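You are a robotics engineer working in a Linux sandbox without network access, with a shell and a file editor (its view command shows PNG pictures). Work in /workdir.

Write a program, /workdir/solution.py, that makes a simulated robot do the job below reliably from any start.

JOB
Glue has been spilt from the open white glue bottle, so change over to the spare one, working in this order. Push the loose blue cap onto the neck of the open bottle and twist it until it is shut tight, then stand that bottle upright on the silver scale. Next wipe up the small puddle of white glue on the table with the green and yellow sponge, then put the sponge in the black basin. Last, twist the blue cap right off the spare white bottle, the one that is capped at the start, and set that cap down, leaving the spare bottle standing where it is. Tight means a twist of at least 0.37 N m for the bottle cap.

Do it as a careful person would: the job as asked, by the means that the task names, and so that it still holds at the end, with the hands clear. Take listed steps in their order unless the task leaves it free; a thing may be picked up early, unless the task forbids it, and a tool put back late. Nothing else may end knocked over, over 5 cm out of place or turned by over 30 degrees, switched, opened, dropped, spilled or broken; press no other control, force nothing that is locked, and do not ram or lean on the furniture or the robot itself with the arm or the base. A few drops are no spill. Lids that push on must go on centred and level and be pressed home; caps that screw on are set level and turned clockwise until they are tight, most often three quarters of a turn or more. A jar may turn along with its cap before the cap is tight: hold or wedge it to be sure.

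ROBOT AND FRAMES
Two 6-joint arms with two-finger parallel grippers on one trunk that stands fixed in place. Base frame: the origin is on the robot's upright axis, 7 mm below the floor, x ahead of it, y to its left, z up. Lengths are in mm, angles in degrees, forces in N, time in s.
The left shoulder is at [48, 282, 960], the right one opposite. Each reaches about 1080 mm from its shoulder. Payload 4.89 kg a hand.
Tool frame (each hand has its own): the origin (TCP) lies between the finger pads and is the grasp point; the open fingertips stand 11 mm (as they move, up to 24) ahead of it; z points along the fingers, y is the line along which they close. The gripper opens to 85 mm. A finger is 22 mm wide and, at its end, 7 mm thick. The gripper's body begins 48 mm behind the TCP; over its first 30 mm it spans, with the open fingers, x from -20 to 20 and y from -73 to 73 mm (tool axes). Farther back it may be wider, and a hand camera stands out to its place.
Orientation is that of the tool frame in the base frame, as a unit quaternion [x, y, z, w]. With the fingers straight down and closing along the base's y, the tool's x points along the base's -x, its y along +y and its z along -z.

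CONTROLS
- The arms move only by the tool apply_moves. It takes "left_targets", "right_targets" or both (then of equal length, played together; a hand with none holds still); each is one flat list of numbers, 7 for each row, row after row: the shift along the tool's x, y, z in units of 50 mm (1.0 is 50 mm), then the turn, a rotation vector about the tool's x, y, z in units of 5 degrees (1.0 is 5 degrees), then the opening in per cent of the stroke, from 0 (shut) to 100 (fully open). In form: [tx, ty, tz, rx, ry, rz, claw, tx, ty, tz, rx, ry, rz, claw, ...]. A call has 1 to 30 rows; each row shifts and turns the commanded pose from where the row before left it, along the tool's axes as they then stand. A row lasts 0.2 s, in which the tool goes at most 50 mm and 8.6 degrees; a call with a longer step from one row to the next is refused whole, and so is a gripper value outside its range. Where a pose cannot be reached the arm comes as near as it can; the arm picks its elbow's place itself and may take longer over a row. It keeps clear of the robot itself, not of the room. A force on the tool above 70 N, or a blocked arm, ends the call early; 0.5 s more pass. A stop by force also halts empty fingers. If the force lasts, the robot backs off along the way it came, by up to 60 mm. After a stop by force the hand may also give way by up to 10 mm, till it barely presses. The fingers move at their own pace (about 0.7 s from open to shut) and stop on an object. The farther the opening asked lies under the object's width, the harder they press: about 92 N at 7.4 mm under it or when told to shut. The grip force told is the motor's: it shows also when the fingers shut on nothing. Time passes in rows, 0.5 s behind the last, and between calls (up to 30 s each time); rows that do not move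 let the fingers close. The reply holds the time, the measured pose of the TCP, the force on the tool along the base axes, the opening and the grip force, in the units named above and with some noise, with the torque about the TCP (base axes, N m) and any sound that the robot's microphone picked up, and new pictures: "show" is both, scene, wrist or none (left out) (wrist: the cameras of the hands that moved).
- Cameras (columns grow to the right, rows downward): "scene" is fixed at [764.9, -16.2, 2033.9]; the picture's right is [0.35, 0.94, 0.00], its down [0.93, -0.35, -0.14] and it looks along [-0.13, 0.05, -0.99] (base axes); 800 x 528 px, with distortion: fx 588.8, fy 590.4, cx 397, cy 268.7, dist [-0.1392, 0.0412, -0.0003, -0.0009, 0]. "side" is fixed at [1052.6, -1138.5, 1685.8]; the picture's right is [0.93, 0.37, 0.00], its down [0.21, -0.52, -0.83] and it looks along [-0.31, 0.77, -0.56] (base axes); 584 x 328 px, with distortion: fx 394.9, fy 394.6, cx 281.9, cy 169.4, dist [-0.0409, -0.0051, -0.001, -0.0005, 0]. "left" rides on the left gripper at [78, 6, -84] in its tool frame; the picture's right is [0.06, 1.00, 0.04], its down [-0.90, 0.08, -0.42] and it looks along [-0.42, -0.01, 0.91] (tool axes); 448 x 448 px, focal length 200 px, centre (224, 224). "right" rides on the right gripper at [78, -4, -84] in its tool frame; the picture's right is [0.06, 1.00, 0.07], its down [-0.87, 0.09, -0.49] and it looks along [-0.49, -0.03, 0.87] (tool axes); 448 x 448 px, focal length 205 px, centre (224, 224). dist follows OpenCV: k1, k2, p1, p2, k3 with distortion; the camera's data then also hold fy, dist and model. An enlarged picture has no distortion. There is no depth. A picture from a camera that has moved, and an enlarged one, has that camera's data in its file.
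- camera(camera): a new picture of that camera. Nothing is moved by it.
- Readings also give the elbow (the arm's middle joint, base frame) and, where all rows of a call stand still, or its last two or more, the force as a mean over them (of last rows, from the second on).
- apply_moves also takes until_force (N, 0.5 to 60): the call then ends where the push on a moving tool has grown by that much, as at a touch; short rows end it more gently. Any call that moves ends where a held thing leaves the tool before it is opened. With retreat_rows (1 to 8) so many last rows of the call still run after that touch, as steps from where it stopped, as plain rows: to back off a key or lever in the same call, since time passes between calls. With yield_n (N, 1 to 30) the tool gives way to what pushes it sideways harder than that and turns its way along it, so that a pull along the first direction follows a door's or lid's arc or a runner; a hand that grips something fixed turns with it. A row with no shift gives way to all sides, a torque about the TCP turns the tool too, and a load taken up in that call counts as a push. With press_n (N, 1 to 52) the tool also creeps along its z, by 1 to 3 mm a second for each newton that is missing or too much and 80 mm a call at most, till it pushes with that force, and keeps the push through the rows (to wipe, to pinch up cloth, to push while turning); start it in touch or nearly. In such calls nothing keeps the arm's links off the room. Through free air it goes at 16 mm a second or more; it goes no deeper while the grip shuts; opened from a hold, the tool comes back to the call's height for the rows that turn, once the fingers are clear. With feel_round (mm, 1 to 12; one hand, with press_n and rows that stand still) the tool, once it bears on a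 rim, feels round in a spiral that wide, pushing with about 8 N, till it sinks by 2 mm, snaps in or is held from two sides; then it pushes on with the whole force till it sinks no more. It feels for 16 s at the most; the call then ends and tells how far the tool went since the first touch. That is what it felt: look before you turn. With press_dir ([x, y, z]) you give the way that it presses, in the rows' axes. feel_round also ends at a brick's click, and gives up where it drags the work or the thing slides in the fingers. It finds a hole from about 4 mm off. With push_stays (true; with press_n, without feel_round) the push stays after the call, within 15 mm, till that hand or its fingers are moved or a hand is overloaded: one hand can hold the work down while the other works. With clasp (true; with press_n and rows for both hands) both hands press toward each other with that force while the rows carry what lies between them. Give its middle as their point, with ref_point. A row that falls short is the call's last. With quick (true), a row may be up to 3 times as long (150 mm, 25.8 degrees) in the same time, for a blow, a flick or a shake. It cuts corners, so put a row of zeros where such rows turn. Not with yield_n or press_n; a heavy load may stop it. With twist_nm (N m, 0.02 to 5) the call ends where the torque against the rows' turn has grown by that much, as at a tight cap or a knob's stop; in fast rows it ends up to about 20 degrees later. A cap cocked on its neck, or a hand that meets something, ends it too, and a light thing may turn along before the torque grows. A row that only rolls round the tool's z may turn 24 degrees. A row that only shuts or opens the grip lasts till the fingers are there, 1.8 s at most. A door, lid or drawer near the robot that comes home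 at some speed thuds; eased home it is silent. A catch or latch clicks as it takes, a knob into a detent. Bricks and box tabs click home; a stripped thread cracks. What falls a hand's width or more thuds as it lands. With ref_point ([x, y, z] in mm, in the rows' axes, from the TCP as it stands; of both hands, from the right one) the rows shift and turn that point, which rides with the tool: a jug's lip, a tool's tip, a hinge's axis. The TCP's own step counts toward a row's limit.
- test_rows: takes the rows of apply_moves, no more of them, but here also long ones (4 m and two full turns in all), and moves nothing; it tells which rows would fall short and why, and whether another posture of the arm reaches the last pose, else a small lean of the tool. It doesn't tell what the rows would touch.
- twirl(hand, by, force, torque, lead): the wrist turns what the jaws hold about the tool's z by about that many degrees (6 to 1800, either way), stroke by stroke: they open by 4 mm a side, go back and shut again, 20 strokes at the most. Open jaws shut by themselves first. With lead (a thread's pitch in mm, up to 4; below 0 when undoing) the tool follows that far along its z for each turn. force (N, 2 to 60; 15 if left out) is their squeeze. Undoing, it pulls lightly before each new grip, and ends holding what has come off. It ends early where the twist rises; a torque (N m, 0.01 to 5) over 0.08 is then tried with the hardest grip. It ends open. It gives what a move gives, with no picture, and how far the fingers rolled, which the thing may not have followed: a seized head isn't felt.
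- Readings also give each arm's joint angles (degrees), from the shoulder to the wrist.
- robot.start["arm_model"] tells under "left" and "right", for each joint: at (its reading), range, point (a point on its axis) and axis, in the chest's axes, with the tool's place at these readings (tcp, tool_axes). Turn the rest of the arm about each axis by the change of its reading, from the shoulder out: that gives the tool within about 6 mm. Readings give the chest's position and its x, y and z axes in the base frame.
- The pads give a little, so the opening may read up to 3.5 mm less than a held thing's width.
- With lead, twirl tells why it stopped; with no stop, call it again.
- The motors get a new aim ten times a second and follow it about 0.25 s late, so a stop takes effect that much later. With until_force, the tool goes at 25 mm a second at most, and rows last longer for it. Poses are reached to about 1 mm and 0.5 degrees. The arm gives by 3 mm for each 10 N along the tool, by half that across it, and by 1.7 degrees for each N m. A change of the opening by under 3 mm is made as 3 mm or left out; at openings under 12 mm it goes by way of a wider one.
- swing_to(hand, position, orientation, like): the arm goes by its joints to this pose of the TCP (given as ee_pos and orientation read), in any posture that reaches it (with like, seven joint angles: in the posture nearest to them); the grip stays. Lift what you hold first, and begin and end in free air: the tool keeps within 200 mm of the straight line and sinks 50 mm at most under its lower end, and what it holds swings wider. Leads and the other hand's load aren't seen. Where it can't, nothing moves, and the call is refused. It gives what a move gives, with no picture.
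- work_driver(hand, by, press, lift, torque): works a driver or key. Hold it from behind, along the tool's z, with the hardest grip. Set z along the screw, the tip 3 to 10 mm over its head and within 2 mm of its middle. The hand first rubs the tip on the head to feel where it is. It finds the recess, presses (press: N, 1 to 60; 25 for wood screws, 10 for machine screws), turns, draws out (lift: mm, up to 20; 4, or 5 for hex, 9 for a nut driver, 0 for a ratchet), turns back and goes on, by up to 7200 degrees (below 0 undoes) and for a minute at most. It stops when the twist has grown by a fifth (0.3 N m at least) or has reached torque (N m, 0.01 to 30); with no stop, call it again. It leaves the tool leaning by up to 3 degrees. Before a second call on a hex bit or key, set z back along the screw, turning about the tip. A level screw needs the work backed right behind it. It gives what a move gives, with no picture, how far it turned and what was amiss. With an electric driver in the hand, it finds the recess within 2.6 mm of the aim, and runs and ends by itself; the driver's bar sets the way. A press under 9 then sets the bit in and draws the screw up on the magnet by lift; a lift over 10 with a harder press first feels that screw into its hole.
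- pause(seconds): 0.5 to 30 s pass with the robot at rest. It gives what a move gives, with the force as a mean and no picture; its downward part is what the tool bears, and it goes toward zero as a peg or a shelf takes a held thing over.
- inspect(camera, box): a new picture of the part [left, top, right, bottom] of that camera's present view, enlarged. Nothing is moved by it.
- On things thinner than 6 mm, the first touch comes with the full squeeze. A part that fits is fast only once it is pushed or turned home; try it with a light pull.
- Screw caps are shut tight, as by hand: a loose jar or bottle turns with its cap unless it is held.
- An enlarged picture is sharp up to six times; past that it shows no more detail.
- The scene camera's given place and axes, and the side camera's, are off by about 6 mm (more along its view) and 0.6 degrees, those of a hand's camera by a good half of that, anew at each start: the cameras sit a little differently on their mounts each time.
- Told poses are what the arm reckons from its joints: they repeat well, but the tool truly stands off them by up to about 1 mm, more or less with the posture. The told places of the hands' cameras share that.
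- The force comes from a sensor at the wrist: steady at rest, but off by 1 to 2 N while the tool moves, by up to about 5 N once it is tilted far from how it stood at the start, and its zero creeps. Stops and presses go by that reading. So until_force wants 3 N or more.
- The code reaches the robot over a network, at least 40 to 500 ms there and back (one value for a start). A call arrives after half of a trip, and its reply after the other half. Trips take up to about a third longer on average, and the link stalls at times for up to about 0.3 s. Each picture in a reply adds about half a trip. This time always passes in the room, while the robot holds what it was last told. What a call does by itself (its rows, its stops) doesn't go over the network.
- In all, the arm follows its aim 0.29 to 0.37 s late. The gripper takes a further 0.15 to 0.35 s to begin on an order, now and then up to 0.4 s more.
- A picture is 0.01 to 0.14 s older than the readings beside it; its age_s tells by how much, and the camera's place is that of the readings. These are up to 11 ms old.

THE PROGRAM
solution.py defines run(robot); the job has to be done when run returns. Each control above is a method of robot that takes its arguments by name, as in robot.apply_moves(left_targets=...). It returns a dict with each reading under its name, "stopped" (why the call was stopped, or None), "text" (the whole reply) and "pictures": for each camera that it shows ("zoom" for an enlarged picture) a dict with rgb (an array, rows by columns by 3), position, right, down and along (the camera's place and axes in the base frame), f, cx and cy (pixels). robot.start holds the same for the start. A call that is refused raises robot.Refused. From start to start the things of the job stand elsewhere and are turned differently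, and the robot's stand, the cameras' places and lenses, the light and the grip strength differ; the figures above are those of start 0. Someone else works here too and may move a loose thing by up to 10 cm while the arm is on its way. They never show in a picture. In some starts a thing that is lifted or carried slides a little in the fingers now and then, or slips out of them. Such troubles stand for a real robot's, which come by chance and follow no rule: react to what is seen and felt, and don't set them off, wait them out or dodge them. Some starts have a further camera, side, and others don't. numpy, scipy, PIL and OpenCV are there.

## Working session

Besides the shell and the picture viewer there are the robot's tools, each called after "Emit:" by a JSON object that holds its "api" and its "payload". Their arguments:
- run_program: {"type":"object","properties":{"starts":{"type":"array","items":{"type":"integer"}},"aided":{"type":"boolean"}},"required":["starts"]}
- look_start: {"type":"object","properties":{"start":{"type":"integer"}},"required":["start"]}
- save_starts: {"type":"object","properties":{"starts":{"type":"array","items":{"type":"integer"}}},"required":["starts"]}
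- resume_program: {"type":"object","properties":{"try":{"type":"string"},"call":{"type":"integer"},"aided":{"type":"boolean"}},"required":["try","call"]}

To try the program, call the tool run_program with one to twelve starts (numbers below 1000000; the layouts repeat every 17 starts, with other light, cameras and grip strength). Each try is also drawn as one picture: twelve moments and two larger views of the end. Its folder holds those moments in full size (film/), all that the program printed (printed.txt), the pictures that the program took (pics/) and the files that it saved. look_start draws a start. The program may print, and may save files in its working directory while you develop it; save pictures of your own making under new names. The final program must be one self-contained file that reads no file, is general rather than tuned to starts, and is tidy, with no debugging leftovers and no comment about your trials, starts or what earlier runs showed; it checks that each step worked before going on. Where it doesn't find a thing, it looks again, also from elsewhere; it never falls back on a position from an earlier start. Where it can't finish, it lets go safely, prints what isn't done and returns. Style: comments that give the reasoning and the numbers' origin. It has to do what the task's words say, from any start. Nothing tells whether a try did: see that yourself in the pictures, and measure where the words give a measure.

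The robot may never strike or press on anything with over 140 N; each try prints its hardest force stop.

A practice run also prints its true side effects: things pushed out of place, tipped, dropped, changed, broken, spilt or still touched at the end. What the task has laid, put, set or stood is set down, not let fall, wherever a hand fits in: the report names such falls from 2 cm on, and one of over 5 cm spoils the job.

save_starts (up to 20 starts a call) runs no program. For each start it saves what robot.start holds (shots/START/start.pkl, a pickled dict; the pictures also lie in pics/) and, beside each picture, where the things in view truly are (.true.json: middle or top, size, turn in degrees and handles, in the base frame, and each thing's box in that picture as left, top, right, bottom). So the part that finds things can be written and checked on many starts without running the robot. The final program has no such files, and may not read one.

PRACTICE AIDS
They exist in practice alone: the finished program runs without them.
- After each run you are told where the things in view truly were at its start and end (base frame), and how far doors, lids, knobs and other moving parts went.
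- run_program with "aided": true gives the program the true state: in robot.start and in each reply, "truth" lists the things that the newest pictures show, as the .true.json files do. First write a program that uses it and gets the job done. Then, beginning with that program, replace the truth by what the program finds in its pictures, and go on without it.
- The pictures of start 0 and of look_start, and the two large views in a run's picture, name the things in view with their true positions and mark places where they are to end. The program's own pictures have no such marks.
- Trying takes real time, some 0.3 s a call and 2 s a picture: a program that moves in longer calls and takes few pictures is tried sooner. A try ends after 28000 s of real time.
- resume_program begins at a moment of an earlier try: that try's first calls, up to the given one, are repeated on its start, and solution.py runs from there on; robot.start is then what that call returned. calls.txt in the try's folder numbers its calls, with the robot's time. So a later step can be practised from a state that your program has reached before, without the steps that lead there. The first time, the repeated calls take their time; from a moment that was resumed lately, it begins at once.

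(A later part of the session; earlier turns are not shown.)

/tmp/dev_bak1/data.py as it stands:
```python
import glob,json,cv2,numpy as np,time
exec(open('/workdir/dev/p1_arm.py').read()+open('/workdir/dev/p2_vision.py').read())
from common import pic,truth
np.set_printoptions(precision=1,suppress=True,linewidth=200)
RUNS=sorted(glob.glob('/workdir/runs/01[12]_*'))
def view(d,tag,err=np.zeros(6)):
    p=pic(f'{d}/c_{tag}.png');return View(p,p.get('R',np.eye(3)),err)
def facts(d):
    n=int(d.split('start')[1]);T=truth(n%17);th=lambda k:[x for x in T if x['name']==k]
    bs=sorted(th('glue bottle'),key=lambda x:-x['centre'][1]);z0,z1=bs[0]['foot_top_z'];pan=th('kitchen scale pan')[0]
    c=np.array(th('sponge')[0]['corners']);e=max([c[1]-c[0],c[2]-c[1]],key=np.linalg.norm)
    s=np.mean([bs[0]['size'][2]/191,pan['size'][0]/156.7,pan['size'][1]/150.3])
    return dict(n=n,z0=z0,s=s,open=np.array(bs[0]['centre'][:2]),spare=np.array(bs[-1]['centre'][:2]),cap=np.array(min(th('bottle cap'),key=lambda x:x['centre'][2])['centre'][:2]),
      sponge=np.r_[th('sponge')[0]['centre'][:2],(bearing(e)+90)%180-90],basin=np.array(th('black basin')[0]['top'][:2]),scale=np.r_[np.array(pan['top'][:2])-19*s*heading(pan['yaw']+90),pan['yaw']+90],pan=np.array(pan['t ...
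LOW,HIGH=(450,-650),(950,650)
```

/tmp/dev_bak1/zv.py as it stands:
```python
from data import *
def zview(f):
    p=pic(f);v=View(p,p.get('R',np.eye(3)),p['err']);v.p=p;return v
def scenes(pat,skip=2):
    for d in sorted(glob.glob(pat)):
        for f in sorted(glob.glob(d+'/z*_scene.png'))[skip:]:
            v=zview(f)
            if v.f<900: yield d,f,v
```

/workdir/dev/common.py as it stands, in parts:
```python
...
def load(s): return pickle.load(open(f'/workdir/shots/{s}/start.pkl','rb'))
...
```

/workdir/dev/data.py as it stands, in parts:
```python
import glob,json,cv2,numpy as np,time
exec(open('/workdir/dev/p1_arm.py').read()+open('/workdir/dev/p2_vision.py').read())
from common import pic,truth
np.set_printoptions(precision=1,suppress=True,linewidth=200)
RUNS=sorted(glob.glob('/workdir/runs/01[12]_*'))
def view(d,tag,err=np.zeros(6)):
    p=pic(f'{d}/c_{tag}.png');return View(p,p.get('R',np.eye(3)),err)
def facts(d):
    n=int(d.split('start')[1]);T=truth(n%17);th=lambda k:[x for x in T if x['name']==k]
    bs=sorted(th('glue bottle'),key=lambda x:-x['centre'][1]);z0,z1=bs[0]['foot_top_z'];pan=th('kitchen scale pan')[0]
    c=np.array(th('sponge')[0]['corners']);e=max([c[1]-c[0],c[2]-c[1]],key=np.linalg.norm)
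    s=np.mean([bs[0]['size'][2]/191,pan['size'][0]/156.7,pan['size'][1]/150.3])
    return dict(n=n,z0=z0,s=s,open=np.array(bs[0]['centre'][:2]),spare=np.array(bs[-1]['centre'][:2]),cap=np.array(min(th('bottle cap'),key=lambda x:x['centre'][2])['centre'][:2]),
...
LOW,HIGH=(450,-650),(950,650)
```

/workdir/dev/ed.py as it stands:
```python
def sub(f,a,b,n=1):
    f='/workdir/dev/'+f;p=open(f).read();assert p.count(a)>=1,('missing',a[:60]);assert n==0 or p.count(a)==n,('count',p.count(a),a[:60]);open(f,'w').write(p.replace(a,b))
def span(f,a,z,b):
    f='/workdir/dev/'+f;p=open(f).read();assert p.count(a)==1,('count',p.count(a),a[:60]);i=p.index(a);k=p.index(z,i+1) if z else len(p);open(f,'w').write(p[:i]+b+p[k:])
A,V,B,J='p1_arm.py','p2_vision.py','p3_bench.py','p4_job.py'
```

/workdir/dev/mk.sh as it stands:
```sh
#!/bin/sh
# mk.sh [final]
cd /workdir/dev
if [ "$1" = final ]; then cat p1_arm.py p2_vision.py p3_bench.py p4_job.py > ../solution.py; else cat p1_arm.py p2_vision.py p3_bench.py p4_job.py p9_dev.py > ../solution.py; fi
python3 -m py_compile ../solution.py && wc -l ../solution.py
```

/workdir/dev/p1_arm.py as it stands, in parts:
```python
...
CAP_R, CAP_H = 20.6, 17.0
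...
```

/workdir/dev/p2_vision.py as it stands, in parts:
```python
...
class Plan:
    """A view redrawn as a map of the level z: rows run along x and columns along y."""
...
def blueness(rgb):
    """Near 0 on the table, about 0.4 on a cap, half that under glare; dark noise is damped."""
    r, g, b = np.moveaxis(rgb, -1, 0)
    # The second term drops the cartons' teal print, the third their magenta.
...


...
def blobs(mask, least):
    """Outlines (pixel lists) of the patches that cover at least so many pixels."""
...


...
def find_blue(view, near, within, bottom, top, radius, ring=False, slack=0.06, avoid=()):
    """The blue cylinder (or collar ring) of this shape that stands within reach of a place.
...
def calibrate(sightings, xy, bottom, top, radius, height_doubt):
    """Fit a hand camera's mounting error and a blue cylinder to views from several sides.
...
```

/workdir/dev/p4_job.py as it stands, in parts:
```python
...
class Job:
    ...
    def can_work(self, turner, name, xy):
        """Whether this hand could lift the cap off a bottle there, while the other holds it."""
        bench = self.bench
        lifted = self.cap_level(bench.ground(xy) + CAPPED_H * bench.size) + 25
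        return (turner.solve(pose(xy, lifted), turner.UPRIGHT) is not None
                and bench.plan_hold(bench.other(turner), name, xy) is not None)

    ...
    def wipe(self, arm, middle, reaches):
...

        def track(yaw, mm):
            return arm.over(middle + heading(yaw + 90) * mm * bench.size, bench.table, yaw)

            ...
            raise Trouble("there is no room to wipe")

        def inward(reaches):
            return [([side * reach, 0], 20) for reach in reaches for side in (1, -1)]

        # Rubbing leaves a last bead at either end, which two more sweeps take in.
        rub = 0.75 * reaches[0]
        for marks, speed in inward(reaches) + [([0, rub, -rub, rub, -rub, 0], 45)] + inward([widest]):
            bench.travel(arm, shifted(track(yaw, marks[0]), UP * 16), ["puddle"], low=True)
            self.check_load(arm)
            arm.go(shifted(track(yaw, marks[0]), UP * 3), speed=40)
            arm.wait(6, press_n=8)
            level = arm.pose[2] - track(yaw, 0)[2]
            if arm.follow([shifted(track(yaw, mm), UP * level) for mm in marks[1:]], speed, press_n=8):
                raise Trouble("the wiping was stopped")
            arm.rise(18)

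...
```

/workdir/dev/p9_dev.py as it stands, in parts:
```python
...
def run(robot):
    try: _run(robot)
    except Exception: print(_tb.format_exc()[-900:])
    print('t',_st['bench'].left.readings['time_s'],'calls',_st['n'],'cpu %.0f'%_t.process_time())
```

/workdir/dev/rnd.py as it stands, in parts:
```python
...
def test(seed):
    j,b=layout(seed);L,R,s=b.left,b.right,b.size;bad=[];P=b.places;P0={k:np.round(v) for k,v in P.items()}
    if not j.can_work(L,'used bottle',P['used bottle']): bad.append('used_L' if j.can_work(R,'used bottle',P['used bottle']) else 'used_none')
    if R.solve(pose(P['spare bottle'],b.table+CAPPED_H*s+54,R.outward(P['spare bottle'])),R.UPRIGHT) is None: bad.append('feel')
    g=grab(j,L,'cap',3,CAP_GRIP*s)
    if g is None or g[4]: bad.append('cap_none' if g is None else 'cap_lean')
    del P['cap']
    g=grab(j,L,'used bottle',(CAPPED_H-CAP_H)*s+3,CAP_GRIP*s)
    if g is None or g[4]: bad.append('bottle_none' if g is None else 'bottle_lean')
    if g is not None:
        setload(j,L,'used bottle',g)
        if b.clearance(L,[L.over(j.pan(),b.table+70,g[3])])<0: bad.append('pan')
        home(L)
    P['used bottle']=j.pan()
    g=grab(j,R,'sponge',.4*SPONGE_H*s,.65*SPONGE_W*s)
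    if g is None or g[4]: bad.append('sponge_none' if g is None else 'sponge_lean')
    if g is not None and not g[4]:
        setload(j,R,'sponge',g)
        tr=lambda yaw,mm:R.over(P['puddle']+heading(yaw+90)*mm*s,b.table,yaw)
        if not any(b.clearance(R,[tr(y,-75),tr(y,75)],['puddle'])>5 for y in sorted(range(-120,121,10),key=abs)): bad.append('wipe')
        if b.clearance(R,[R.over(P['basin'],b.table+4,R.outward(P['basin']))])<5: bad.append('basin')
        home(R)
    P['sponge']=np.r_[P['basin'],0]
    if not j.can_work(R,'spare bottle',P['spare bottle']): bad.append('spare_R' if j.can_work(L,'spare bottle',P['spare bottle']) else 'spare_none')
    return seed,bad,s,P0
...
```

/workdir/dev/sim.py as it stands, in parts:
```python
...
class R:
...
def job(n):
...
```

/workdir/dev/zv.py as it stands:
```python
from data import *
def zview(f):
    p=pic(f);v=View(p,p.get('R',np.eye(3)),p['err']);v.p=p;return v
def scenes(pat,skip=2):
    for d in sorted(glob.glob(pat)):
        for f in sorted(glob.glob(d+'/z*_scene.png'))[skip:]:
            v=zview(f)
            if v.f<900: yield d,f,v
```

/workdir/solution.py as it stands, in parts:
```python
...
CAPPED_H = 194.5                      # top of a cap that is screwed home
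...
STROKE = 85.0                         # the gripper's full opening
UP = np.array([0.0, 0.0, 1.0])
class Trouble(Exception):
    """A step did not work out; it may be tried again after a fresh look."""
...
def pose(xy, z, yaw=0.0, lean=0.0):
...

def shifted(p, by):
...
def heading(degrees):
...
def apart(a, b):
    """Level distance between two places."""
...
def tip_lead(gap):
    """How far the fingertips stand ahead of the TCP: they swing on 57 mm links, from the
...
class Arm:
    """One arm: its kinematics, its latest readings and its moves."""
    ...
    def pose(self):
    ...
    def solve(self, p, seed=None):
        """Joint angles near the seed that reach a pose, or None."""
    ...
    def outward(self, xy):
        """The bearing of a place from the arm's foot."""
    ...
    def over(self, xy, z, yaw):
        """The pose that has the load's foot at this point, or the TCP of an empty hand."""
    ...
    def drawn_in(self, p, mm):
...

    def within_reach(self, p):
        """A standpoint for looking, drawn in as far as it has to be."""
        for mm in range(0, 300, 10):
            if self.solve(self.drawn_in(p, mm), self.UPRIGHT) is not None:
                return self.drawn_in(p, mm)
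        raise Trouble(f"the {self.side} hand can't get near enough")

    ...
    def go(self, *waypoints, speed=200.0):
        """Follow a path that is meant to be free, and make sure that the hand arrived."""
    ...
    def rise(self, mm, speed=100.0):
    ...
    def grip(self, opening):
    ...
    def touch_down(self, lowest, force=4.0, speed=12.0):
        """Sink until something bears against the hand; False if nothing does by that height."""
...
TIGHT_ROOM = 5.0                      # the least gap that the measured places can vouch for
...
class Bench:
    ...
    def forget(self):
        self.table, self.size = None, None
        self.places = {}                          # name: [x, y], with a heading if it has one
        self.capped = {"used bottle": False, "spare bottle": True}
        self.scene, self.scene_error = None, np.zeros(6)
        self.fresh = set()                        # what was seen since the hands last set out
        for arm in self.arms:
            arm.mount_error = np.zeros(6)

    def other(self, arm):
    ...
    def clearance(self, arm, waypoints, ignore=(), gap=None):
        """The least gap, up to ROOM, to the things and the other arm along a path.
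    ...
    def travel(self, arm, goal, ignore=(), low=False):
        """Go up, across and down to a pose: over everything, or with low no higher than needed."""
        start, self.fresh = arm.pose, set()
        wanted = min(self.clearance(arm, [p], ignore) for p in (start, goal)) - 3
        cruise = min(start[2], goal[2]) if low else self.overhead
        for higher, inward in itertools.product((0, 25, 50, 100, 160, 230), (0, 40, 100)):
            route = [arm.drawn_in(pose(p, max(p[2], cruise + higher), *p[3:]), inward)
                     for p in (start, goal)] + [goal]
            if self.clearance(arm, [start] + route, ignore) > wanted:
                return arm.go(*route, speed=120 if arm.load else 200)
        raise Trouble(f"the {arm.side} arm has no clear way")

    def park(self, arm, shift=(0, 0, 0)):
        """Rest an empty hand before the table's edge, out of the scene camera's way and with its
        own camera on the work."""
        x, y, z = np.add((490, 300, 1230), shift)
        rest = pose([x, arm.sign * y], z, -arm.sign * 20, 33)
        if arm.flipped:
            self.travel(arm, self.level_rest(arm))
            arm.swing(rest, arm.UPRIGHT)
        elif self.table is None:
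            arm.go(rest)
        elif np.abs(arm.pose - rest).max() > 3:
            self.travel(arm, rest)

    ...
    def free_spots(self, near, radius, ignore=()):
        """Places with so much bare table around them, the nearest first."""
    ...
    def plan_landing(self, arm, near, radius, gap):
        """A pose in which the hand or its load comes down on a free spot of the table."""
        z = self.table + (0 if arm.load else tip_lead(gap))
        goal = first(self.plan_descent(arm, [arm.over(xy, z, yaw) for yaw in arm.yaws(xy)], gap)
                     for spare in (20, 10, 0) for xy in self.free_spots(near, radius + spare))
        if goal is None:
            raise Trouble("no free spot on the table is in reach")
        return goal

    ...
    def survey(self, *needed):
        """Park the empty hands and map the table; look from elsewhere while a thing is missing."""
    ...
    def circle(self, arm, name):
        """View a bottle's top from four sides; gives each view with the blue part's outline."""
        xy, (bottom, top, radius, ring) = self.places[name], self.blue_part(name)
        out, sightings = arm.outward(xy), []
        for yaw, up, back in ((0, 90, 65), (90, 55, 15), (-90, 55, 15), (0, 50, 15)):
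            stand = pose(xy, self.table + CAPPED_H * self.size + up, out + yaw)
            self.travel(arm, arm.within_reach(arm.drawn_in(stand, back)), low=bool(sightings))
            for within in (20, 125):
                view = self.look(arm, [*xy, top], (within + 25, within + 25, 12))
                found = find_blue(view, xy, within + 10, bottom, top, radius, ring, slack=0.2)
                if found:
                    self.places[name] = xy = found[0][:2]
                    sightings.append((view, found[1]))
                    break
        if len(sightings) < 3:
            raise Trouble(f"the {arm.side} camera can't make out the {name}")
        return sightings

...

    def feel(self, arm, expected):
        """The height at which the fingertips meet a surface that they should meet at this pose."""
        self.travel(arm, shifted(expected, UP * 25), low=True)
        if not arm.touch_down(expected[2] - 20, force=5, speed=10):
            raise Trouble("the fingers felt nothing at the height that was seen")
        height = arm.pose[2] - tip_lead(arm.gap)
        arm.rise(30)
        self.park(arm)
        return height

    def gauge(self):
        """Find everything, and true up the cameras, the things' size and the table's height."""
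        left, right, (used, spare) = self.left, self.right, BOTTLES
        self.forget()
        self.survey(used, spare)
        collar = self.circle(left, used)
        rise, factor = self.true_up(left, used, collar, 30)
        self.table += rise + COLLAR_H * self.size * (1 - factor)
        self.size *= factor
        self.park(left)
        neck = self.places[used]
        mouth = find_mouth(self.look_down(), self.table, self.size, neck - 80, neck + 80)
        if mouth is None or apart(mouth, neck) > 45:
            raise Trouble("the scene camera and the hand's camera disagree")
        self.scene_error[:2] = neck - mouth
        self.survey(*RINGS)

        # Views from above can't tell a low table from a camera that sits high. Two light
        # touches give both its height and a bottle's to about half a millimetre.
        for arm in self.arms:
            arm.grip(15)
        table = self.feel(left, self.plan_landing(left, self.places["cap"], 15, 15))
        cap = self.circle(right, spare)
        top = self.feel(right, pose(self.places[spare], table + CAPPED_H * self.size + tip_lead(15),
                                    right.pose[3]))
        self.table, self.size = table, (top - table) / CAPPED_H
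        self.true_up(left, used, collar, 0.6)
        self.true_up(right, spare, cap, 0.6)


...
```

```bash
cd /workdir; python3 dev/chk.py runs/021_*; grep -B12 "views of the spare" runs/021_start51/log.txt | grep -v "^ *pic" | cut -c1-130 | head -30; grep -B8 "no clear way" runs/021_start51/log.txt | cut -c1-150 | head -12; cat > /tmp/st5.py <<'E'
import sys,re,glob,numpy as np
sys.path.insert(0,'/workdir/dev')
from zv import *
for d in sys.argv[1:]:
    F=facts(d);T=open(d+'/log.txt').read();s=F['s'];z=F['z0']
    for part in T.split('] circle R')[1:]:
        S=[];o=[]
        for tag in re.findall(r'pic (z\d+_\w+)',part.split('= z')[0]):
            v=zview(f'{d}/{tag}.png');f=find_blue(v,F['spare'],30,z+171.5*s,z+194.5*s,CAP_R*s,False,slack=0.2)
            if f: S.append((v,f[1]));o.append(f"{tag[:4]} {f[0]} {len(f[1])}")
        e,fit,miss=calibrate(S,F['spare']+3,z+171.5*s,z+194.5*s,CAP_R*s,0.6)
        print(d[-7:],e,f'{miss:.2f}',*(o if miss>.5 else []))
E
python3 /tmp/st5.py runs/021_*
```

```text
021_start35 dz  0.1 ds 1.003 open   1 spare   7 cap   3 sponge   6 scale   3 basin   9 turn 275 Mz 1.06 n6 ff 72.4 wipes 2 last ()
021_start51 dz  0.7 ds 0.996 open  17 spare  20 cap  12 sponge  10 scale  13 basin  13 turn 274 Mz 1.07 n6 ff 65.0 wipes 1 last ()
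021_start52 dz  0.0 ds 1.001 open   1 spare   6 cap   2 sponge   5 scale   5 basin   9 turn 274 Mz 1.03 n6 ff 48.3 wipes 1 last ()
021_start53 dz  0.8 ds 0.998 open  10 spare   7 cap   9 sponge   9 scale  13 basin   7 turn 274 Mz 1.02 n6 ff 82.5 wipes 2 last ()
021_start54 dz  0.7 ds 1.002 open  12 spare   7 cap   4 sponge   2 scale   8 basin   7 turn 274 Mz 1.05 n6 ff 81.6 wipes 1 last ()
021_start56 dz  0.3 ds 1.006 open   2 spare   4 cap   2 sponge   4 scale   2 basin  10 turn 273 Mz 0.91 n5 ff 44.3 wipes 2 last ()
021_start57 dz -0.4 ds 1.003 open   2 spare   3 cap   3 sponge   2 scale   4 basin   3 turn 274 Mz 1.15 n6 ff 69.0 wipes 1 last ()
021_start58 dz  0.4 ds 1.000 open   3 spare   5 cap   5 sponge   3 scale   5 basin   6 turn 273 Mz 0.93 n5 ff 51.7 wipes 1 last ()
021_start60 dz -0.3 ds 1.003 open  14 spare   4 cap   2 sponge   3 scale   2 basin   4 turn 274 Mz 1.03 n6 ff 63.8 wipes 1 last ()
021_start61 dz  0.2 ds 1.000 open   0 spare  11 cap   2 sponge   5 scale   3 basin  11 turn 274 Mz 1.04 n6 ff 48.7 wipes 1 last ()
 [40] feel R [ 795.8 -120.1 1039.3   22.1    0. ]
  [40] travel R [ 795.8 -120.1 1064.3   22.1    0. ] low=True
  [41] touch_down 1019.3 force=5 speed=10
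     say: stopped in row 16 (right hand): the force on the tool changed by as much as was asked
   -> True
   = p[ 795.6 -120.3 1040.4   22.1   -0. ] F[-0.1  0.   2. ] Mz 0.02 gap 14.5 ff 0.1 t 72.6
  [43] travel R [ 490. -300. 1230.   20.   33.]
  -> 1016.3
 [44] true_up L used bottle ((v,<115>),(v,<114>),(v,<118>),(v,<115>)) 0.6
  -> [0.1 1. ]
  = z822.8 s0.995 scale[735.9 371.5   8. ] basin[ 737.5 -425. ] sponge[ 668.9 -118.1    2.3] cap[642.4 183.3] spare bottle[ 795.8 
 [44] true_up R spare bottle ((v,<69>),(v,<161>),(v,<203>),(v,<154>)) 0.6
  !! Trouble('the views of the spare bottle disagree')
 !! Trouble('the views of the spare bottle disagree')
       say: stopped in row 11 (right hand): the force on the tool changed by as much as was asked
        truth[259] bottle cap [822.0, -3.0, 831.0] -163.0 0
     -> True
     = p[822.1  -2.7 847.8  28.8   0. ] F[-0.2  0.2  0.3] Mz 0.04 gap 42.3 ff 65.7 t 447.6
    [259] grip 62.2
     = p[822.1  -2.7 847.7  28.8   0. ] F[ 0.   0.6 -0.3] Mz 0.03 gap 62.1 ff 0.1 t 448.9
 [261] survey used bottle spare bottle cap
  [261] travel R [ 490. -300. 1230.   20.   33.]
   !! Trouble('the right arm has no clear way')
  !! Trouble('the right arm has no clear way')
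 !! Trouble('the right arm has no clear way')
start35 [-3.   4.1  3.8  0.   0.  -0. ] 0.30
start51 [-1.   2.6  0.4  0.3  0.1  0.4] 0.86 z033 [ 800.5 -118.1   18.6] 68 z035 [ 801.5 -117.3   20.7] 160 z038 [ 798.9 -117.4   20.8] 203 z040 [ 800.4 -118.5   20.6] 154
start51 [-0.8  1.   0.8  0.  -0.  -0.1] 0.27
start52 [ 1.   3.2 -0.4 -0.   0.1 -0. ] 0.28
start53 [ 1.3  3.8 -0.  -0.1 -0.1 -0.1] 0.25
start53 [ 1.5  5.8 -0.7  0.3 -0.1  0.6] 0.96 z077 [ 712.3 -104.    15.4] 80 z079 [712.2 -97.4  17.9] 286 z082 [ 705.7 -102.8   18.1] 363 z084 [ 711.8 -103.6   17.7] 112
start53 [ 1.5  4.7 -0.1  0.1 -0.1  0.1] 0.27
start54 [ 2.5  1.  -0.7 -0.1  0.5 -0.4] 0.27
start56 [-1.1 -0.7  1.3  0.1 -0.1 -0.1] 0.27
start57 [-2.5  1.2  6.3 -0.1 -0.1 -0. ] 0.25
start58 [ 2.2 -1.6  0.4  0.1  0.1 -0. ] 0.24
start60 [ 2.6 -1.2 -3.1 -0.4  0.  -0.9] 0.64 z033 [686.  -81.9  18.6] 98 z035 [686.  -79.8  20. ] 161 z038 [684.3 -82.6  20.3] 182 z040 [686.4 -81.7  19.8] 134
start61 [ 0.2 -1.5 -5.4  0.1  0.1 -0. ] 0.28
```

```bash
cd /workdir && cat > /tmp/v.py <<'E'
import sys
sys.path.insert(0,'/workdir/dev')
from zv import *
ims=[]
for f in sys.argv[1:]:
    v=zview(f);im=np.clip(v.rgb*200,0,255).astype(np.uint8);m=(np.clip(blueness(v.rgb)/0.26,0,1)*255).astype(np.uint8)
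    m=np.dstack([m]*3);cv2.drawContours(m,[o.astype(int) for o in blobs(blueness(v.rgb)>0.13,50)],-1,(255,0,0),1)
    ims.append(np.vstack([cv2.resize(x,(260,260)) for x in(im,m)]))
cv2.imwrite('/tmp/a.png',np.hstack(ims)[...,::-1])
E
python3 /tmp/v.py runs/021_start51/z033_right.png runs/021_start53/z077_right.png runs/021_start60/z033_right.png runs/021_start60/z035_right.png; grep -n "= z" runs/021_start60/log.txt | grep -o "used bottle\[[^]]*\]\|S\[.*" | tr '\n' ' '; echo; grep -n "= z" runs/021_start51/log.txt | grep -o "used bottle\[[^]]*\]\|S\[.*" | tr '\n' ' '
```

```text
used bottle[759.  209.5] S[0. 0.] used bottle[752.  210.1] S[0. 0.] used bottle[760.1 207.2] S[0. 0.] used bottle[759.  206.5] S[ 0.5 -2.5] used bottle[759.  206.5] S[ 0.5 -2.5] used bottle[760.4 207.1] S[ 0.5 -2.5] used bottle[760.4 207.1] S[ 0.5 -2.5] used bottle[760.4 207.1] S[ 0.5 -2.5] used bottle[759.  206.5] S[ 0.5 -2.5] used bottle[747.4 212.8] S[ 0.5 -2.5] used bottle[690.  436.9] S[ 0.5 -2.5] used bottle[690.  436.9] S[ 0.5 -2.5] used bottle[690.  436.9] S[ 0.5 -2.5] used bottle[690.  436.9] S[ 0.5 -2.5] 
used bottle[784.5  80.5] S[0. 0.] used bottle[792.4  80.7] S[0. 0.] used bottle[795.1  77.8] S[0. 0.] used bottle[796.5  77.5] S[11.  -2.5] used bottle[796.5  77.5] S[11.  -2.5] used bottle[795.2  77.8] S[11.  -2.5] used bottle[784.5  80.5] S[0. 0.] used bottle[789.6  82.3] S[0. 0.] used bottle[795.   77.8] S[0. 0.] used bottle[795.   77.5] S[11.  -2.5] used bottle[795.   77.5] S[11.  -2.5] used bottle[795.2  77.7] S[11.  -2.5] used bottle[795.2  77.7] S[11.  -2.5] used bottle[795.2  77.7] S[11.  -2.5] used bottle[796.5  77.5] S[11.  -2.5] used bottle[779.8  87.2] S[11.  -2.5] used bottle[756.2 383.6] S[11.  -2.5] used bottle[756.2 383.6] S[11.  -2.5] used bottle[756.2 383.6] S[11.  -2.5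] used bottle[756.2 383.6] S[11.  -2.5] used bottle[756.2 383.6] S[11.  -2.5] 
```

View /tmp/a.png

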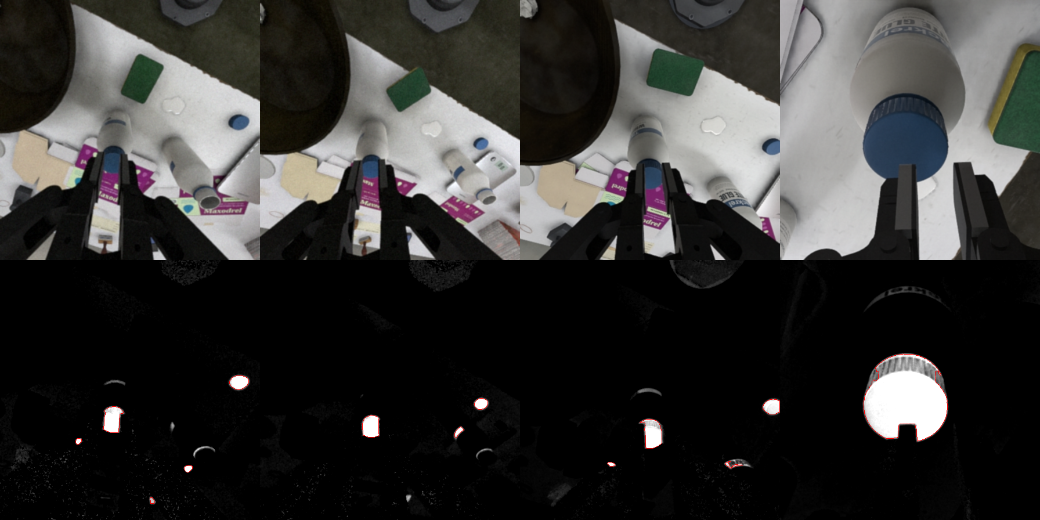

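```bash
cd /workdir && python3 - <<'E'
import sys; sys.path.insert(0,'dev')
from ed import *
sub(B,'''        out, sightings = arm.outward(xy), []
''','''        out, sightings = arm.outward(xy), []
        arm.grip(STROKE)                          # shut fingers would hide part of it
''')
span(B,"    def feel(self, arm, expected):","    def gauge",'''    def feel(self, arm, xy, expected, yaw):
        """The height at which the shut fingers meet a surface."""
        arm.grip(15)
        self.travel(arm, pose(xy, expected + tip_lead(15) + 22, yaw), low=True)
        if not arm.touch_down(arm.pose[2] - 44, force=5, speed=10):
            raise Trouble("the fingers felt nothing at the height that was seen")
        height = arm.pose[2] - tip_lead(15)
        arm.rise(22)
        self.park(arm)
        arm.grip(STROKE)
        return height

''')
span(B,"        for arm in self.arms:\n            arm.grip(15)","        self.table, self.size = table,",'''        spot = self.plan_landing(left, self.places["cap"], 15, 15)
        table = self.feel(left, spot, self.table, spot[3])
        cap = self.circle(right, spare)
        xy, top = self.places[spare], table + CAPPED_H * self.size
        arm = right if right.reaches(xy, top + 50) else left
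        self.park(self.other(arm))
        top = self.feel(arm, xy, top, arm.outward(xy))
''')
sub(A,'''    def within_reach(self, p):''','''    def reaches(self, xy, z):
        return self.solve(pose(xy, z), self.UPRIGHT) is not None

    def within_reach(self, p):''')
sub(J,'''        return (turner.solve(pose(xy, lifted), turner.UPRIGHT) is not None
''','''        return (turner.reaches(xy, lifted)
''')
sub(B,'''for xy in self.free_spots(near, radius + spare))''','''for xy in self.free_spots(near, radius + spare)
                     if arm.reaches(xy, self.overhead))''')
span(B,"        for higher, inward in itertools.product(","    def park",'''        best = min(wanted, TIGHT_ROOM), None
        for higher, inward in itertools.product((0, 25, 50, 100, 160, 230), (0, 40, 100)):
            route = [arm.drawn_in(pose(p, max(p[2], cruise + higher), *p[3:]), inward)
                     for p in (start, goal)] + [goal]
            room = self.clearance(arm, [start] + route, ignore)
            if room > best[0]:
                best = room, route
            if room > wanted:
                break
        if best[1] is None:
            raise Trouble(f"the {arm.side} arm has no clear way")
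        arm.go(*best[1], speed=120 if arm.load else 200)

''')
span(J,"        def track(yaw, mm):","        def inward(reaches):",'''        def track(yaw, aside, mm):
            xy = middle + (heading(yaw) * aside + heading(yaw + 90) * mm) * bench.size
            return arm.over(xy, bench.table, yaw)

        def room(line):
            return bench.clearance(arm, [track(*line, -widest), track(*line, widest)], ["puddle"])

        # Strokes along the table's edge (yaw 0) are preferred: they can't run over it. The
        # sponge is some 40 mm longer than the puddle is wide, so its line may pass a bit aside.
        for aside in (0, -8, 8, -16, 16):
            line = max(((yaw, aside) for yaw in range(-120, 121, 10)),
                       key=lambda line: room(line) - abs(line[0]) / 30)
            if room(line) > TIGHT_ROOM:
                break
        else:
            raise Trouble("there is no room to wipe")

''')
p=open('dev/p4_job.py').read()
p=p.replace("track(yaw, marks[0])","track(*line, marks[0])").replace("track(yaw, 0)","track(*line, 0)").replace("shifted(track(yaw, mm), UP * level)","shifted(track(*line, mm), UP * level)")
open('dev/p4_job.py','w').write(p)
sub('rnd.py',"tr=lambda yaw,mm:R.over(P['puddle']+heading(yaw+90)*mm*s,b.table,yaw)","tr=lambda yaw,a,mm:R.over(P['puddle']+(heading(yaw)*a+heading(yaw+90)*mm)*s,b.table,yaw)")
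sub('rnd.py',"[tr(y,-75),tr(y,75)],['puddle'])>5 for y","[tr(y,a,-75),tr(y,a,75)],['puddle'])>5 for a in(0,-16,16) for y")
E
cat >> dev/p9_dev.py <<'E'
# ---- injected troubles for testing: INJECT maps layout's spare-bottle key -> action
E
cat > dev/inj_drop.py <<'E'
# test only: let go of the load on purpose at one moment; chosen by layout (first run order)
_MODE=__MODES__
def _key(b):
    t=[x for x in b.robot.start['truth'] if x['name']=='sponge'][0]['centre'];return _SP[min(_SP,key=lambda k:apart(k,t))]
_SP={(667,-118):0,(693,-99):1,(578,-70):2,(708,-15):3,(668,-61):4,(662,-88):5,(648,-42):6,(753,-60):7,(604,-76):8,(543,-89):9,(656,-78):10,(638,-100):11,(699,-178):12,(650,-1):13,(597,-93):14,(650,-7):15,(658,-102):16}
_c2=Arm.call;_inj={'n':0,'done':False}
def _c3(self,control,**k):
    b=_st['bench'];name,side,nth,frac=_MODE[_key(b)];key=self.side+'_targets'
    if not _inj['done'] and self.load and self.load.name==name and self.side==side and key in k and len(k[key])>7*5 and 'until_force' not in k and 'press_n' not in k:
        _inj['n']+=1
        if _inj['n']==nth:
            _inj['done']=True;t=np.array(k[key]).reshape(-1,7);i=int(frac*(len(t)-3));t[i:i+3,6]=100*(self.gap+(25 if name=='sponge' else 5))/85;k[key]=t[:i+3].ravel().tolist()
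            _c2(self,control,**k);print('INJECT drop',name,'at',self.foot-[0,0,b.table])
            r=_c2(self,control,**{key:[0,0,0,0,0,0,100*self.opening/85]*6});r=dict(r);r['stopped']='the held thing left the tool';return r
    return _c2(self,control,**k)
Arm.call=_c3
_rec=Job.recover
def _r(self):
    _rec(self)
    if __STOP__:
        self.bench.survey('scale');raise SystemError('stop')
Job.recover=_r
E
cat > dev/inj.sh <<'E'
#!/bin/sh
# inj.sh file 'modes dict' STOP
cd /workdir; dev/mk.sh; sed "s/__MODES__/$2/; s/__STOP__/$3/" dev/$1 >> solution.py; python3 -m py_compile solution.py
E
chmod +x dev/inj.sh; sed -i 's/    except Exception: print(_tb.format_exc()\[-900:\])/    except SystemError: pass\n    except Exception: print(_tb.format_exc()[-900:])/' dev/p9_dev.py
dev/inj.sh inj_drop.py "{0:('cap','left',1,.3),1:('cap','left',1,.7),4:('cap','left',2,1),5:('cap','left',1,.15),6:('cap','left',1,.5),7:('cap','left',1,1)}" True
```

```text
1584 ../solution.py
```

Emit:
{"api": "run_program", "payload": {"starts": [0,1,4,56,57,58], "aided": true}}

```text
start 0: the program ran to its end; ended at 117 s after 73 calls; force stops 0; side effects: sponge was laid on the spill, not wiped over it; picture: runs/022_start0/film.png
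truly, at the start (base frame, mm): glue bottle middle [795.0, 79.0, 918.0], turned 118.0 degrees; kitchen scale pan top [757.0, 370.0, 842.0], turned -83.0 degrees; sponge middle [667.0, -118.0, 839.0]; black basin top [729.0, -420.0, 826.0], turned -79.0 degrees; glue bottle middle [800.0, -118.0, 918.0], turned 16.0 degrees; kitchen scale tare button middle [654.0, 298.0, 843.0], slid to -0.0 (shut 0.0, open 2.0); bottle cap middle [643.0, 183.0, 831.0], turned -142.0 degrees
truly, at the end (base frame, mm): glue bottle middle [795.0, 79.0, 918.0], turned 118.0 degrees; kitchen scale pan top [757.0, 370.0, 842.0], turned -83.0 degrees; sponge middle [667.0, -118.0, 839.0]; black basin top [729.0, -420.0, 826.0], turned -79.0 degrees; glue bottle middle [800.0, -118.0, 918.0], turned 16.0 degrees; kitchen scale tare button middle [654.0, 298.0, 843.0], slid to -0.0 (shut 0.0, open 2.0); bottle cap middle [800.0, -118.0, 1008.0], turned 16.0 degrees; basin middle [729.0, -420.0, 892.0], turned -79.0 degrees; bottle cap middle [651.0, 179.0, 831.0], turned -137.0 degrees
truly, parts that move: kitchen scale tare button slides from 0 (shut) to 2 (open) mm: -0 at the start, -0 to -0 on the way, -0 at the end; tuck flap turns from 0 (shut) to 90 (open) degrees: 0 at the start, 0 to 0 on the way, 0 at the end; tuck flap turns from 0 (shut) to 90 (open) degrees: 0 at the start, 0 to 0 on the way, 0 at the end; tuck flap turns from 0 (shut) to 90 (open) degrees: 0 at the start, 0 to 0 on the way, 0 at the end; tuck flap turns from 0 (shut) to 90 (open) degrees: 0 at the start, 0 to 0 on the way, 0 at the end; lid panel turns from 0 (shut) to -90 (open) degrees: 0.3 at the start, 0.3 to 0.3 on the way, 0.3 at the end; outer dust flap turns from 0 (shut) to 90 (open) degrees: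 0 at the start, 0 to 0 on the way, 0 at the end; lid panel turns from 0 (shut) to -90 (open) degrees: 0.2 at the start, 0.2 to 0.2 on the way, 0.2 at the end
Done: find the things
INJECT drop cap at [648.3 179.9 234.9]
Trying to cap the open bottle: the left hand did not arrive (the held thing left the tool)
t 116.4 calls 73 cpu 5

start 1: the program ran to its end; ended at 160 s after 73 calls; force stops 0; side effects: sponge was laid on the spill, not wiped over it; picture: runs/022_start1/film.png
truly, at the start (base frame, mm): glue bottle middle [740.0, 214.0, 912.0], turned -93.0 degrees; kitchen scale pan top [773.0, 408.0, 835.0], turned -80.0 degrees; sponge middle [693.0, -99.0, 833.0]; black basin top [709.0, -346.0, 819.0], turned -84.0 degrees; glue bottle middle [809.0, -71.0, 912.0], turned -71.0 degrees; bottle cap middle [809.0, -71.0, 1003.0], turned -71.0 degrees; basin middle [709.0, -346.0, 886.0], turned -84.0 degrees; bottle cap middle [636.0, 249.0, 824.0], turned -123.0 degrees; kitchen scale tare button middle [673.0, 329.0, 836.0], slid to -0.0 (shut 0.0, open 2.0); crumpled tissue middle [654.0, -418.0, 832.0], turned -84.0 degrees
truly, at the end (base frame, mm): glue bottle middle [740.0, 214.0, 912.0], turned -93.0 degrees; kitchen scale pan top [773.0, 408.0, 835.0], turned -80.0 degrees; sponge middle [693.0, -99.0, 833.0]; black basin top [709.0, -346.0, 819.0], turned -84.0 degrees; glue bottle middle [809.0, -71.0, 912.0], turned -71.0 degrees; basin middle [709.0, -346.0, 886.0], turned -84.0 degrees; kitchen scale tare button middle [673.0, 329.0, 836.0], slid to -0.0 (shut 0.0, open 2.0); bottle cap middle [647.0, 242.0, 824.0], turned -83.0 degrees; crumpled tissue middle [654.0, -418.0, 832.0], turned -84.0 degrees
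truly, parts that move: kitchen scale tare button slides from 0 (shut) to 2 (open) mm: -0 at the start, -0 to -0 on the way, -0 at the end; tuck flap turns from 0 (shut) to 90 (open) degrees: 0 at the start, 0 to 0 on the way, 0 at the end; tuck flap turns from 0 (shut) to 90 (open) degrees: 0 at the start, 0 to 0 on the way, 0 at the end; tuck flap turns from 0 (shut) to 90 (open) degrees: 0 at the start, 0 to 0 on the way, 0 at the end; outer dust flap turns from 0 (shut) to 90 (open) degrees: 0 at the start, 0 to 0 on the way, 0 at the end; lid panel turns from 0 (shut) to -90 (open) degrees: 0.2 at the start, 0.2 to 0.2 on the way, 0.2 at the end; lid panel turns from 0 (shut) to -90 (open) degrees: 0.1 at the start, 0.1 to 0.1 on the way, 0.1 at the end; lid panel turns from 0 (shut) to -90 (open) degrees: 0.2 at the start, 0.2 to 0.2 on the way, 0.2 at the end
Done: find the things
INJECT drop cap at [686.1 232.5 241.4]
Trying to cap the open bottle: the left hand did not arrive (the held thing left the tool)
t 156.1 calls 73 cpu 5

start 4: the program ran to its end; ended at 129 s after 75 calls; force stops 0; side effects: glue bottle/cap on the floor; sponge was laid on the spill, not wiped over it; picture: runs/022_start4/film.png
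truly, at the start (base frame, mm): glue bottle middle [814.0, 275.0, 902.0], turned 107.0 degrees; kitchen scale pan top [739.0, 486.0, 825.0], turned -86.0 degrees; sponge middle [668.0, -61.0, 823.0]; black basin top [741.0, -299.0, 810.0], turned -92.0 degrees; glue bottle middle [798.0, -15.0, 902.0], turned 161.0 degrees; bottle cap middle [798.0, -15.0, 992.0], turned 161.0 degrees; basin middle [741.0, -299.0, 876.0], turned -92.0 degrees; crumpled tissue middle [676.0, -362.0, 823.0], turned -92.0 degrees; bottle cap middle [637.0, 306.0, 815.0], turned -133.0 degrees; kitchen scale tare button middle [632.0, 418.0, 827.0], slid to -0.0 (shut 0.0, open 2.0)
truly, at the end (base frame, mm): glue bottle middle [815.0, 275.0, 902.0], turned 107.0 degrees; kitchen scale pan top [739.0, 486.0, 825.0], turned -86.0 degrees; sponge middle [668.0, -61.0, 823.0]; black basin top [741.0, -299.0, 810.0], turned -92.0 degrees; glue bottle middle [798.0, -15.0, 902.0], turned 161.0 degrees; kitchen scale tare button middle [632.0, 418.0, 827.0], slid to -0.0 (shut 0.0, open 2.0); basin middle [741.0, -299.0, 876.0], turned -92.0 degrees
truly, parts that move: kitchen scale tare button slides from 0 (shut) to 2 (open) mm: -0 at the start, -0 to -0 on the way, -0 at the end; outer dust flap turns from 0 (shut) to 90 (open) degrees: 0 at the start, 0 to 0 on the way, 0 at the end; outer side panel turns from 180 (shut) to 90 (open) degrees: 180 at the start, 180 to 180 on the way, 180 at the end; tuck flap turns from 0 (shut) to 90 (open) degrees: 0 at the start, 0 to 0 on the way, 0 at the end; tuck flap turns from 0 (shut) to 90 (open) degrees: 0 at the start, 0 to 0 on the way, 0 at the end; lid panel turns from 0 (shut) to -90 (open) degrees: 0.2 at the start, 0.2 to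 0.2 on the way, 0.2 at the end; lid panel turns from 0 (shut) to -90 (open) degrees: 0.1 at the start, 0.1 to 0.1 on the way, 0.1 at the end; tuck flap turns from 0 (shut) to 90 (open) degrees: 0 at the start, 0 to 0 on the way, 0 at the end
Done: find the things
INJECT drop cap at [814.2 276.  249.3]
Trying to cap the open bottle: the left hand did not arrive (the held thing left the tool)
t 128.3 calls 75 cpu 5

start 56: the program ran to its end; ended at 129 s after 75 calls; force stops 0; side effects: sponge was laid on the spill, not wiped over it; picture: runs/022_start56/film.png
truly, at the start (base frame, mm): glue bottle middle [717.0, 201.0, 896.0], turned 154.0 degrees; kitchen scale pan top [715.0, 375.0, 821.0], turned -81.0 degrees; sponge middle [662.0, -88.0, 819.0]; black basin top [711.0, -373.0, 805.0], turned -75.0 degrees; glue bottle middle [798.0, -134.0, 896.0], turned 169.0 degrees; bottle cap middle [798.0, -134.0, 986.0], turned 169.0 degrees; kitchen scale tare button middle [614.0, 301.0, 822.0], slid to -0.0 (shut 0.0, open 2.0); basin middle [711.0, -373.0, 870.0], turned -75.0 degrees; bottle cap middle [621.0, 217.0, 810.0], turned -40.0 degrees
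truly, at the end (base frame, mm): glue bottle middle [717.0, 201.0, 896.0], turned 154.0 degrees; kitchen scale pan top [715.0, 375.0, 821.0], turned -81.0 degrees; sponge middle [662.0, -88.0, 819.0]; black basin top [711.0, -373.0, 805.0], turned -75.0 degrees; glue bottle middle [798.0, -134.0, 896.0], turned 169.0 degrees; bottle cap middle [798.0, -134.0, 986.0], turned 169.0 degrees; kitchen scale tare button middle [614.0, 301.0, 822.0], slid to -0.0 (shut 0.0, open 2.0); basin middle [711.0, -373.0, 870.0], turned -75.0 degrees; bottle cap middle [619.0, 226.0, 810.0], turned 52.0 degrees
truly, parts that move: kitchen scale tare button slides from 0 (shut) to 2 (open) mm: -0 at the start, -0 to -0 on the way, -0 at the end; tuck flap turns from 0 (shut) to 90 (open) degrees: -0.8 at the start, -0.8 to -0.8 on the way, -0.8 at the end; lid panel turns from 0 (shut) to -90 (open) degrees: 0.8 at the start, 0.8 to 0.8 on the way, 0.8 at the end; tuck flap turns from 0 (shut) to 90 (open) degrees: 0 at the start, 0 to 0 on the way, 0 at the end; tuck flap turns from 0 (shut) to 90 (open) degrees: 0 at the start, 0 to 0 on the way, 0 at the end; outer dust flap turns from 0 (shut) to 90 (open) degrees: 0 at the start, 0 to 0 on the way, 0 at the end; lid panel turns from 0 (shut) to -90 (open) degrees: 0.8 at the start, 0.8 to 0.8 on the way, 0.8 at the end; lid panel turns from 0 (shut) to -90 (open) degrees: 0.2 at the start, 0.2 to 0.2 on the way, 0.2 at the end
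Done: find the things
INJECT drop cap at [622.5 215.8 186.2]
Trying to cap the open bottle: the left hand did not arrive (the held thing left the tool)
t 126.7 calls 75 cpu 5

start 57: the program ran to its end; ended at 124 s after 73 calls; force stops 0; side effects: sponge was laid on the spill, not wiped over it; picture: runs/022_start57/film.png
truly, at the start (base frame, mm): glue bottle middle [735.0, 92.0, 913.0], turned 108.0 degrees; kitchen scale pan top [680.0, 464.0, 837.0], turned -90.0 degrees; sponge middle [648.0, -42.0, 834.0]; black basin top [686.0, -318.0, 821.0], turned -68.0 degrees; glue bottle middle [755.0, -54.0, 913.0], turned 109.0 degrees; bottle cap middle [583.0, 269.0, 826.0], turned -133.0 degrees; kitchen scale tare button middle [569.0, 404.0, 837.0], slid to -0.0 (shut 0.0, open 2.0); bottle cap middle [755.0, -54.0, 1004.0], turned 109.0 degrees; kitchen scale middle [661.0, 464.0, 827.0], turned -90.0 degrees; tuck flap middle [779.0, 340.0, 817.0], turned to -1.3 degrees (shut 0.0, open 90.0)
truly, at the end (base frame, mm): glue bottle middle [735.0, 92.0, 913.0], turned 108.0 degrees; kitchen scale pan top [680.0, 464.0, 837.0], turned -90.0 degrees; sponge middle [648.0, -42.0, 834.0]; black basin top [686.0, -318.0, 821.0], turned -68.0 degrees; glue bottle middle [755.0, -54.0, 913.0], turned 109.0 degrees; basin middle [686.0, -318.0, 887.0], turned -68.0 degrees; kitchen scale tare button middle [569.0, 404.0, 837.0], slid to -0.0 (shut 0.0, open 2.0); bottle cap middle [755.0, -54.0, 1004.0], turned 109.0 degrees; bottle cap middle [594.0, 220.0, 826.0], turned 26.0 degrees; crumpled tissue middle [653.0, -403.0, 834.0], turned -68.0 degrees
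truly, parts that move: kitchen scale tare button slides from 0 (shut) to 2 (open) mm: -0 at the start, -0 to -0 on the way, -0 at the end; tuck flap turns from 0 (shut) to 90 (open) degrees: -1.3 at the start, -1.3 to -1.3 on the way, -1.3 at the end; tuck flap turns from 0 (shut) to 90 (open) degrees: 0 at the start, 0 to 0 on the way, 0 at the end; tuck flap turns from 0 (shut) to 90 (open) degrees: 0 at the start, 0 to 0 on the way, 0 at the end; lid panel turns from 0 (shut) to -90 (open) degrees: 0.2 at the start, 0.2 to 0.2 on the way, 0.2 at the end; lid panel turns from 0 (shut) to -90 (open) degrees: 0.1 at the start, 0.1 to 0.1 on the way, 0.1 at the end; lid panel turns from 0 (shut) to -90 (open) degrees: 0.2 at the start, 0.2 to 0.2 on the way, 0.2 at the end; tuck flap turns from 0 (shut) to 90 (open) degrees: -1.3 at the start, -1.3 to -1.3 on the way, -1.3 at the end
Done: find the things
INJECT drop cap at [617.6 229.2 239.2]
Trying to cap the open bottle: the left hand did not arrive (the held thing left the tool)
t 123.0 calls 73 cpu 5

start 58: the program ran to its end; ended at 138 s after 73 calls; force stops 0; side effects: sponge was laid on the spill, not wiped over it; picture: runs/022_start58/film.png
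truly, at the start (base frame, mm): glue bottle middle [773.0, 96.0, 880.0], turned 163.0 degrees; kitchen scale pan top [762.0, 306.0, 807.0], turned -78.0 degrees; sponge middle [753.0, -60.0, 805.0]; black basin top [624.0, -442.0, 792.0], turned -85.0 degrees; glue bottle middle [658.0, -137.0, 880.0], turned 148.0 degrees; bottle cap middle [658.0, -137.0, 968.0], turned 148.0 degrees; bottle cap middle [649.0, 141.0, 796.0], turned -125.0 degrees; kitchen scale tare button middle [668.0, 229.0, 808.0], slid to -0.0 (shut 0.0, open 2.0); basin middle [624.0, -442.0, 856.0], turned -85.0 degrees; kitchen scale middle [744.0, 302.0, 798.0], turned -78.0 degrees; crumpled tissue middle [570.0, -511.0, 804.0], turned -85.0 degrees
truly, at the end (base frame, mm): glue bottle middle [773.0, 96.0, 880.0], turned 163.0 degrees; kitchen scale pan top [762.0, 306.0, 807.0], turned -78.0 degrees; sponge middle [753.0, -60.0, 805.0]; black basin top [624.0, -442.0, 792.0], turned -85.0 degrees; glue bottle middle [658.0, -137.0, 880.0], turned 148.0 degrees; bottle cap middle [658.0, -137.0, 968.0], turned 148.0 degrees; basin middle [624.0, -442.0, 856.0], turned -85.0 degrees
truly, parts that move: kitchen scale tare button slides from 0 (shut) to 2 (open) mm: -0 at the start, -0 to -0 on the way, -0 at the end; tuck flap turns from 0 (shut) to 90 (open) degrees: -0.8 at the start, -0.8 to -0.8 on the way, -0.8 at the end; tuck flap turns from 0 (shut) to 90 (open) degrees: 0 at the start, 0 to 0 on the way, 0 at the end; tuck flap turns from 0 (shut) to 90 (open) degrees: 0 at the start, 0 to 0 on the way, 0 at the end; lid panel turns from 0 (shut) to -90 (open) degrees: 0.9 at the start, 0.9 to 0.9 on the way, 0.9 at the end; lid panel turns from 0 (shut) to -90 (open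) degrees: 0.2 at the start, 0.2 to 0.2 on the way, 0.2 at the end; lid panel turns from 0 (shut) to -90 (open) degrees: 0.1 at the start, 0.1 to 0.1 on the way, 0.1 at the end; outer dust flap turns from 0 (shut) to 90 (open) degrees: 0 at the start, 0 to 0 on the way, 0 at the end
Done: find the things
INJECT drop cap at [726.2 111.1 235.9]
Trying to cap the open bottle: the left hand did not arrive (the held thing left the tool)
t 135.8 calls 73 cpu 5
```

```bash
cd /workdir && for d in runs/022_*; do grep "truth.*bottle cap" $d/log.txt | tail -2 | tr -s ' ' | tr '\n' ' '; echo; done; cat > /tmp/v2.py <<'E'
import sys
sys.path.insert(0,'/workdir/dev')
from zv import *
ims=[]
for d in sys.argv[1:]:
    f=sorted(glob.glob(d+'/z*_scene.png'))[-2];v=zview(f);pl=Plan(v,v.p['table'],(480,-150),(900,500),1.6)
    ims.append(np.clip(pl.rgb*200,0,255).astype(np.uint8))
cv2.imwrite('/tmp/a.png',np.vstack([np.hstack(ims[:3]),np.hstack(ims[3:])])[...,::-1])
E
python3 /tmp/v2.py runs/022_*
```

```text
 truth[63] bottle cap [643.0, 183.0, 851.0] -142.0 0  truth[64] bottle cap [651.0, 179.0, 831.0] -137.0 0 
 truth[63] bottle cap [636.0, 250.0, 844.0] -123.0 0  truth[64] bottle cap [647.0, 242.0, 824.0] -83.0 180 
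 truth[63] bottle cap [637.0, 306.0, 834.0] -133.0 0  truth[64] bottle cap [768.0, 285.0, 1060.0] -4.0 1 
 truth[63] bottle cap [621.0, 217.0, 830.0] -40.0 0  truth[64] bottle cap [619.0, 226.0, 810.0] 52.0 180 
 truth[63] bottle cap [582.0, 269.0, 845.0] -133.0 0  truth[64] bottle cap [594.0, 220.0, 826.0] 26.0 180 
 truth[63] bottle cap [648.0, 140.0, 817.0] -125.0 0  truth[64] bottle cap [668.0, 130.0, 796.0] 171.0 180 
```

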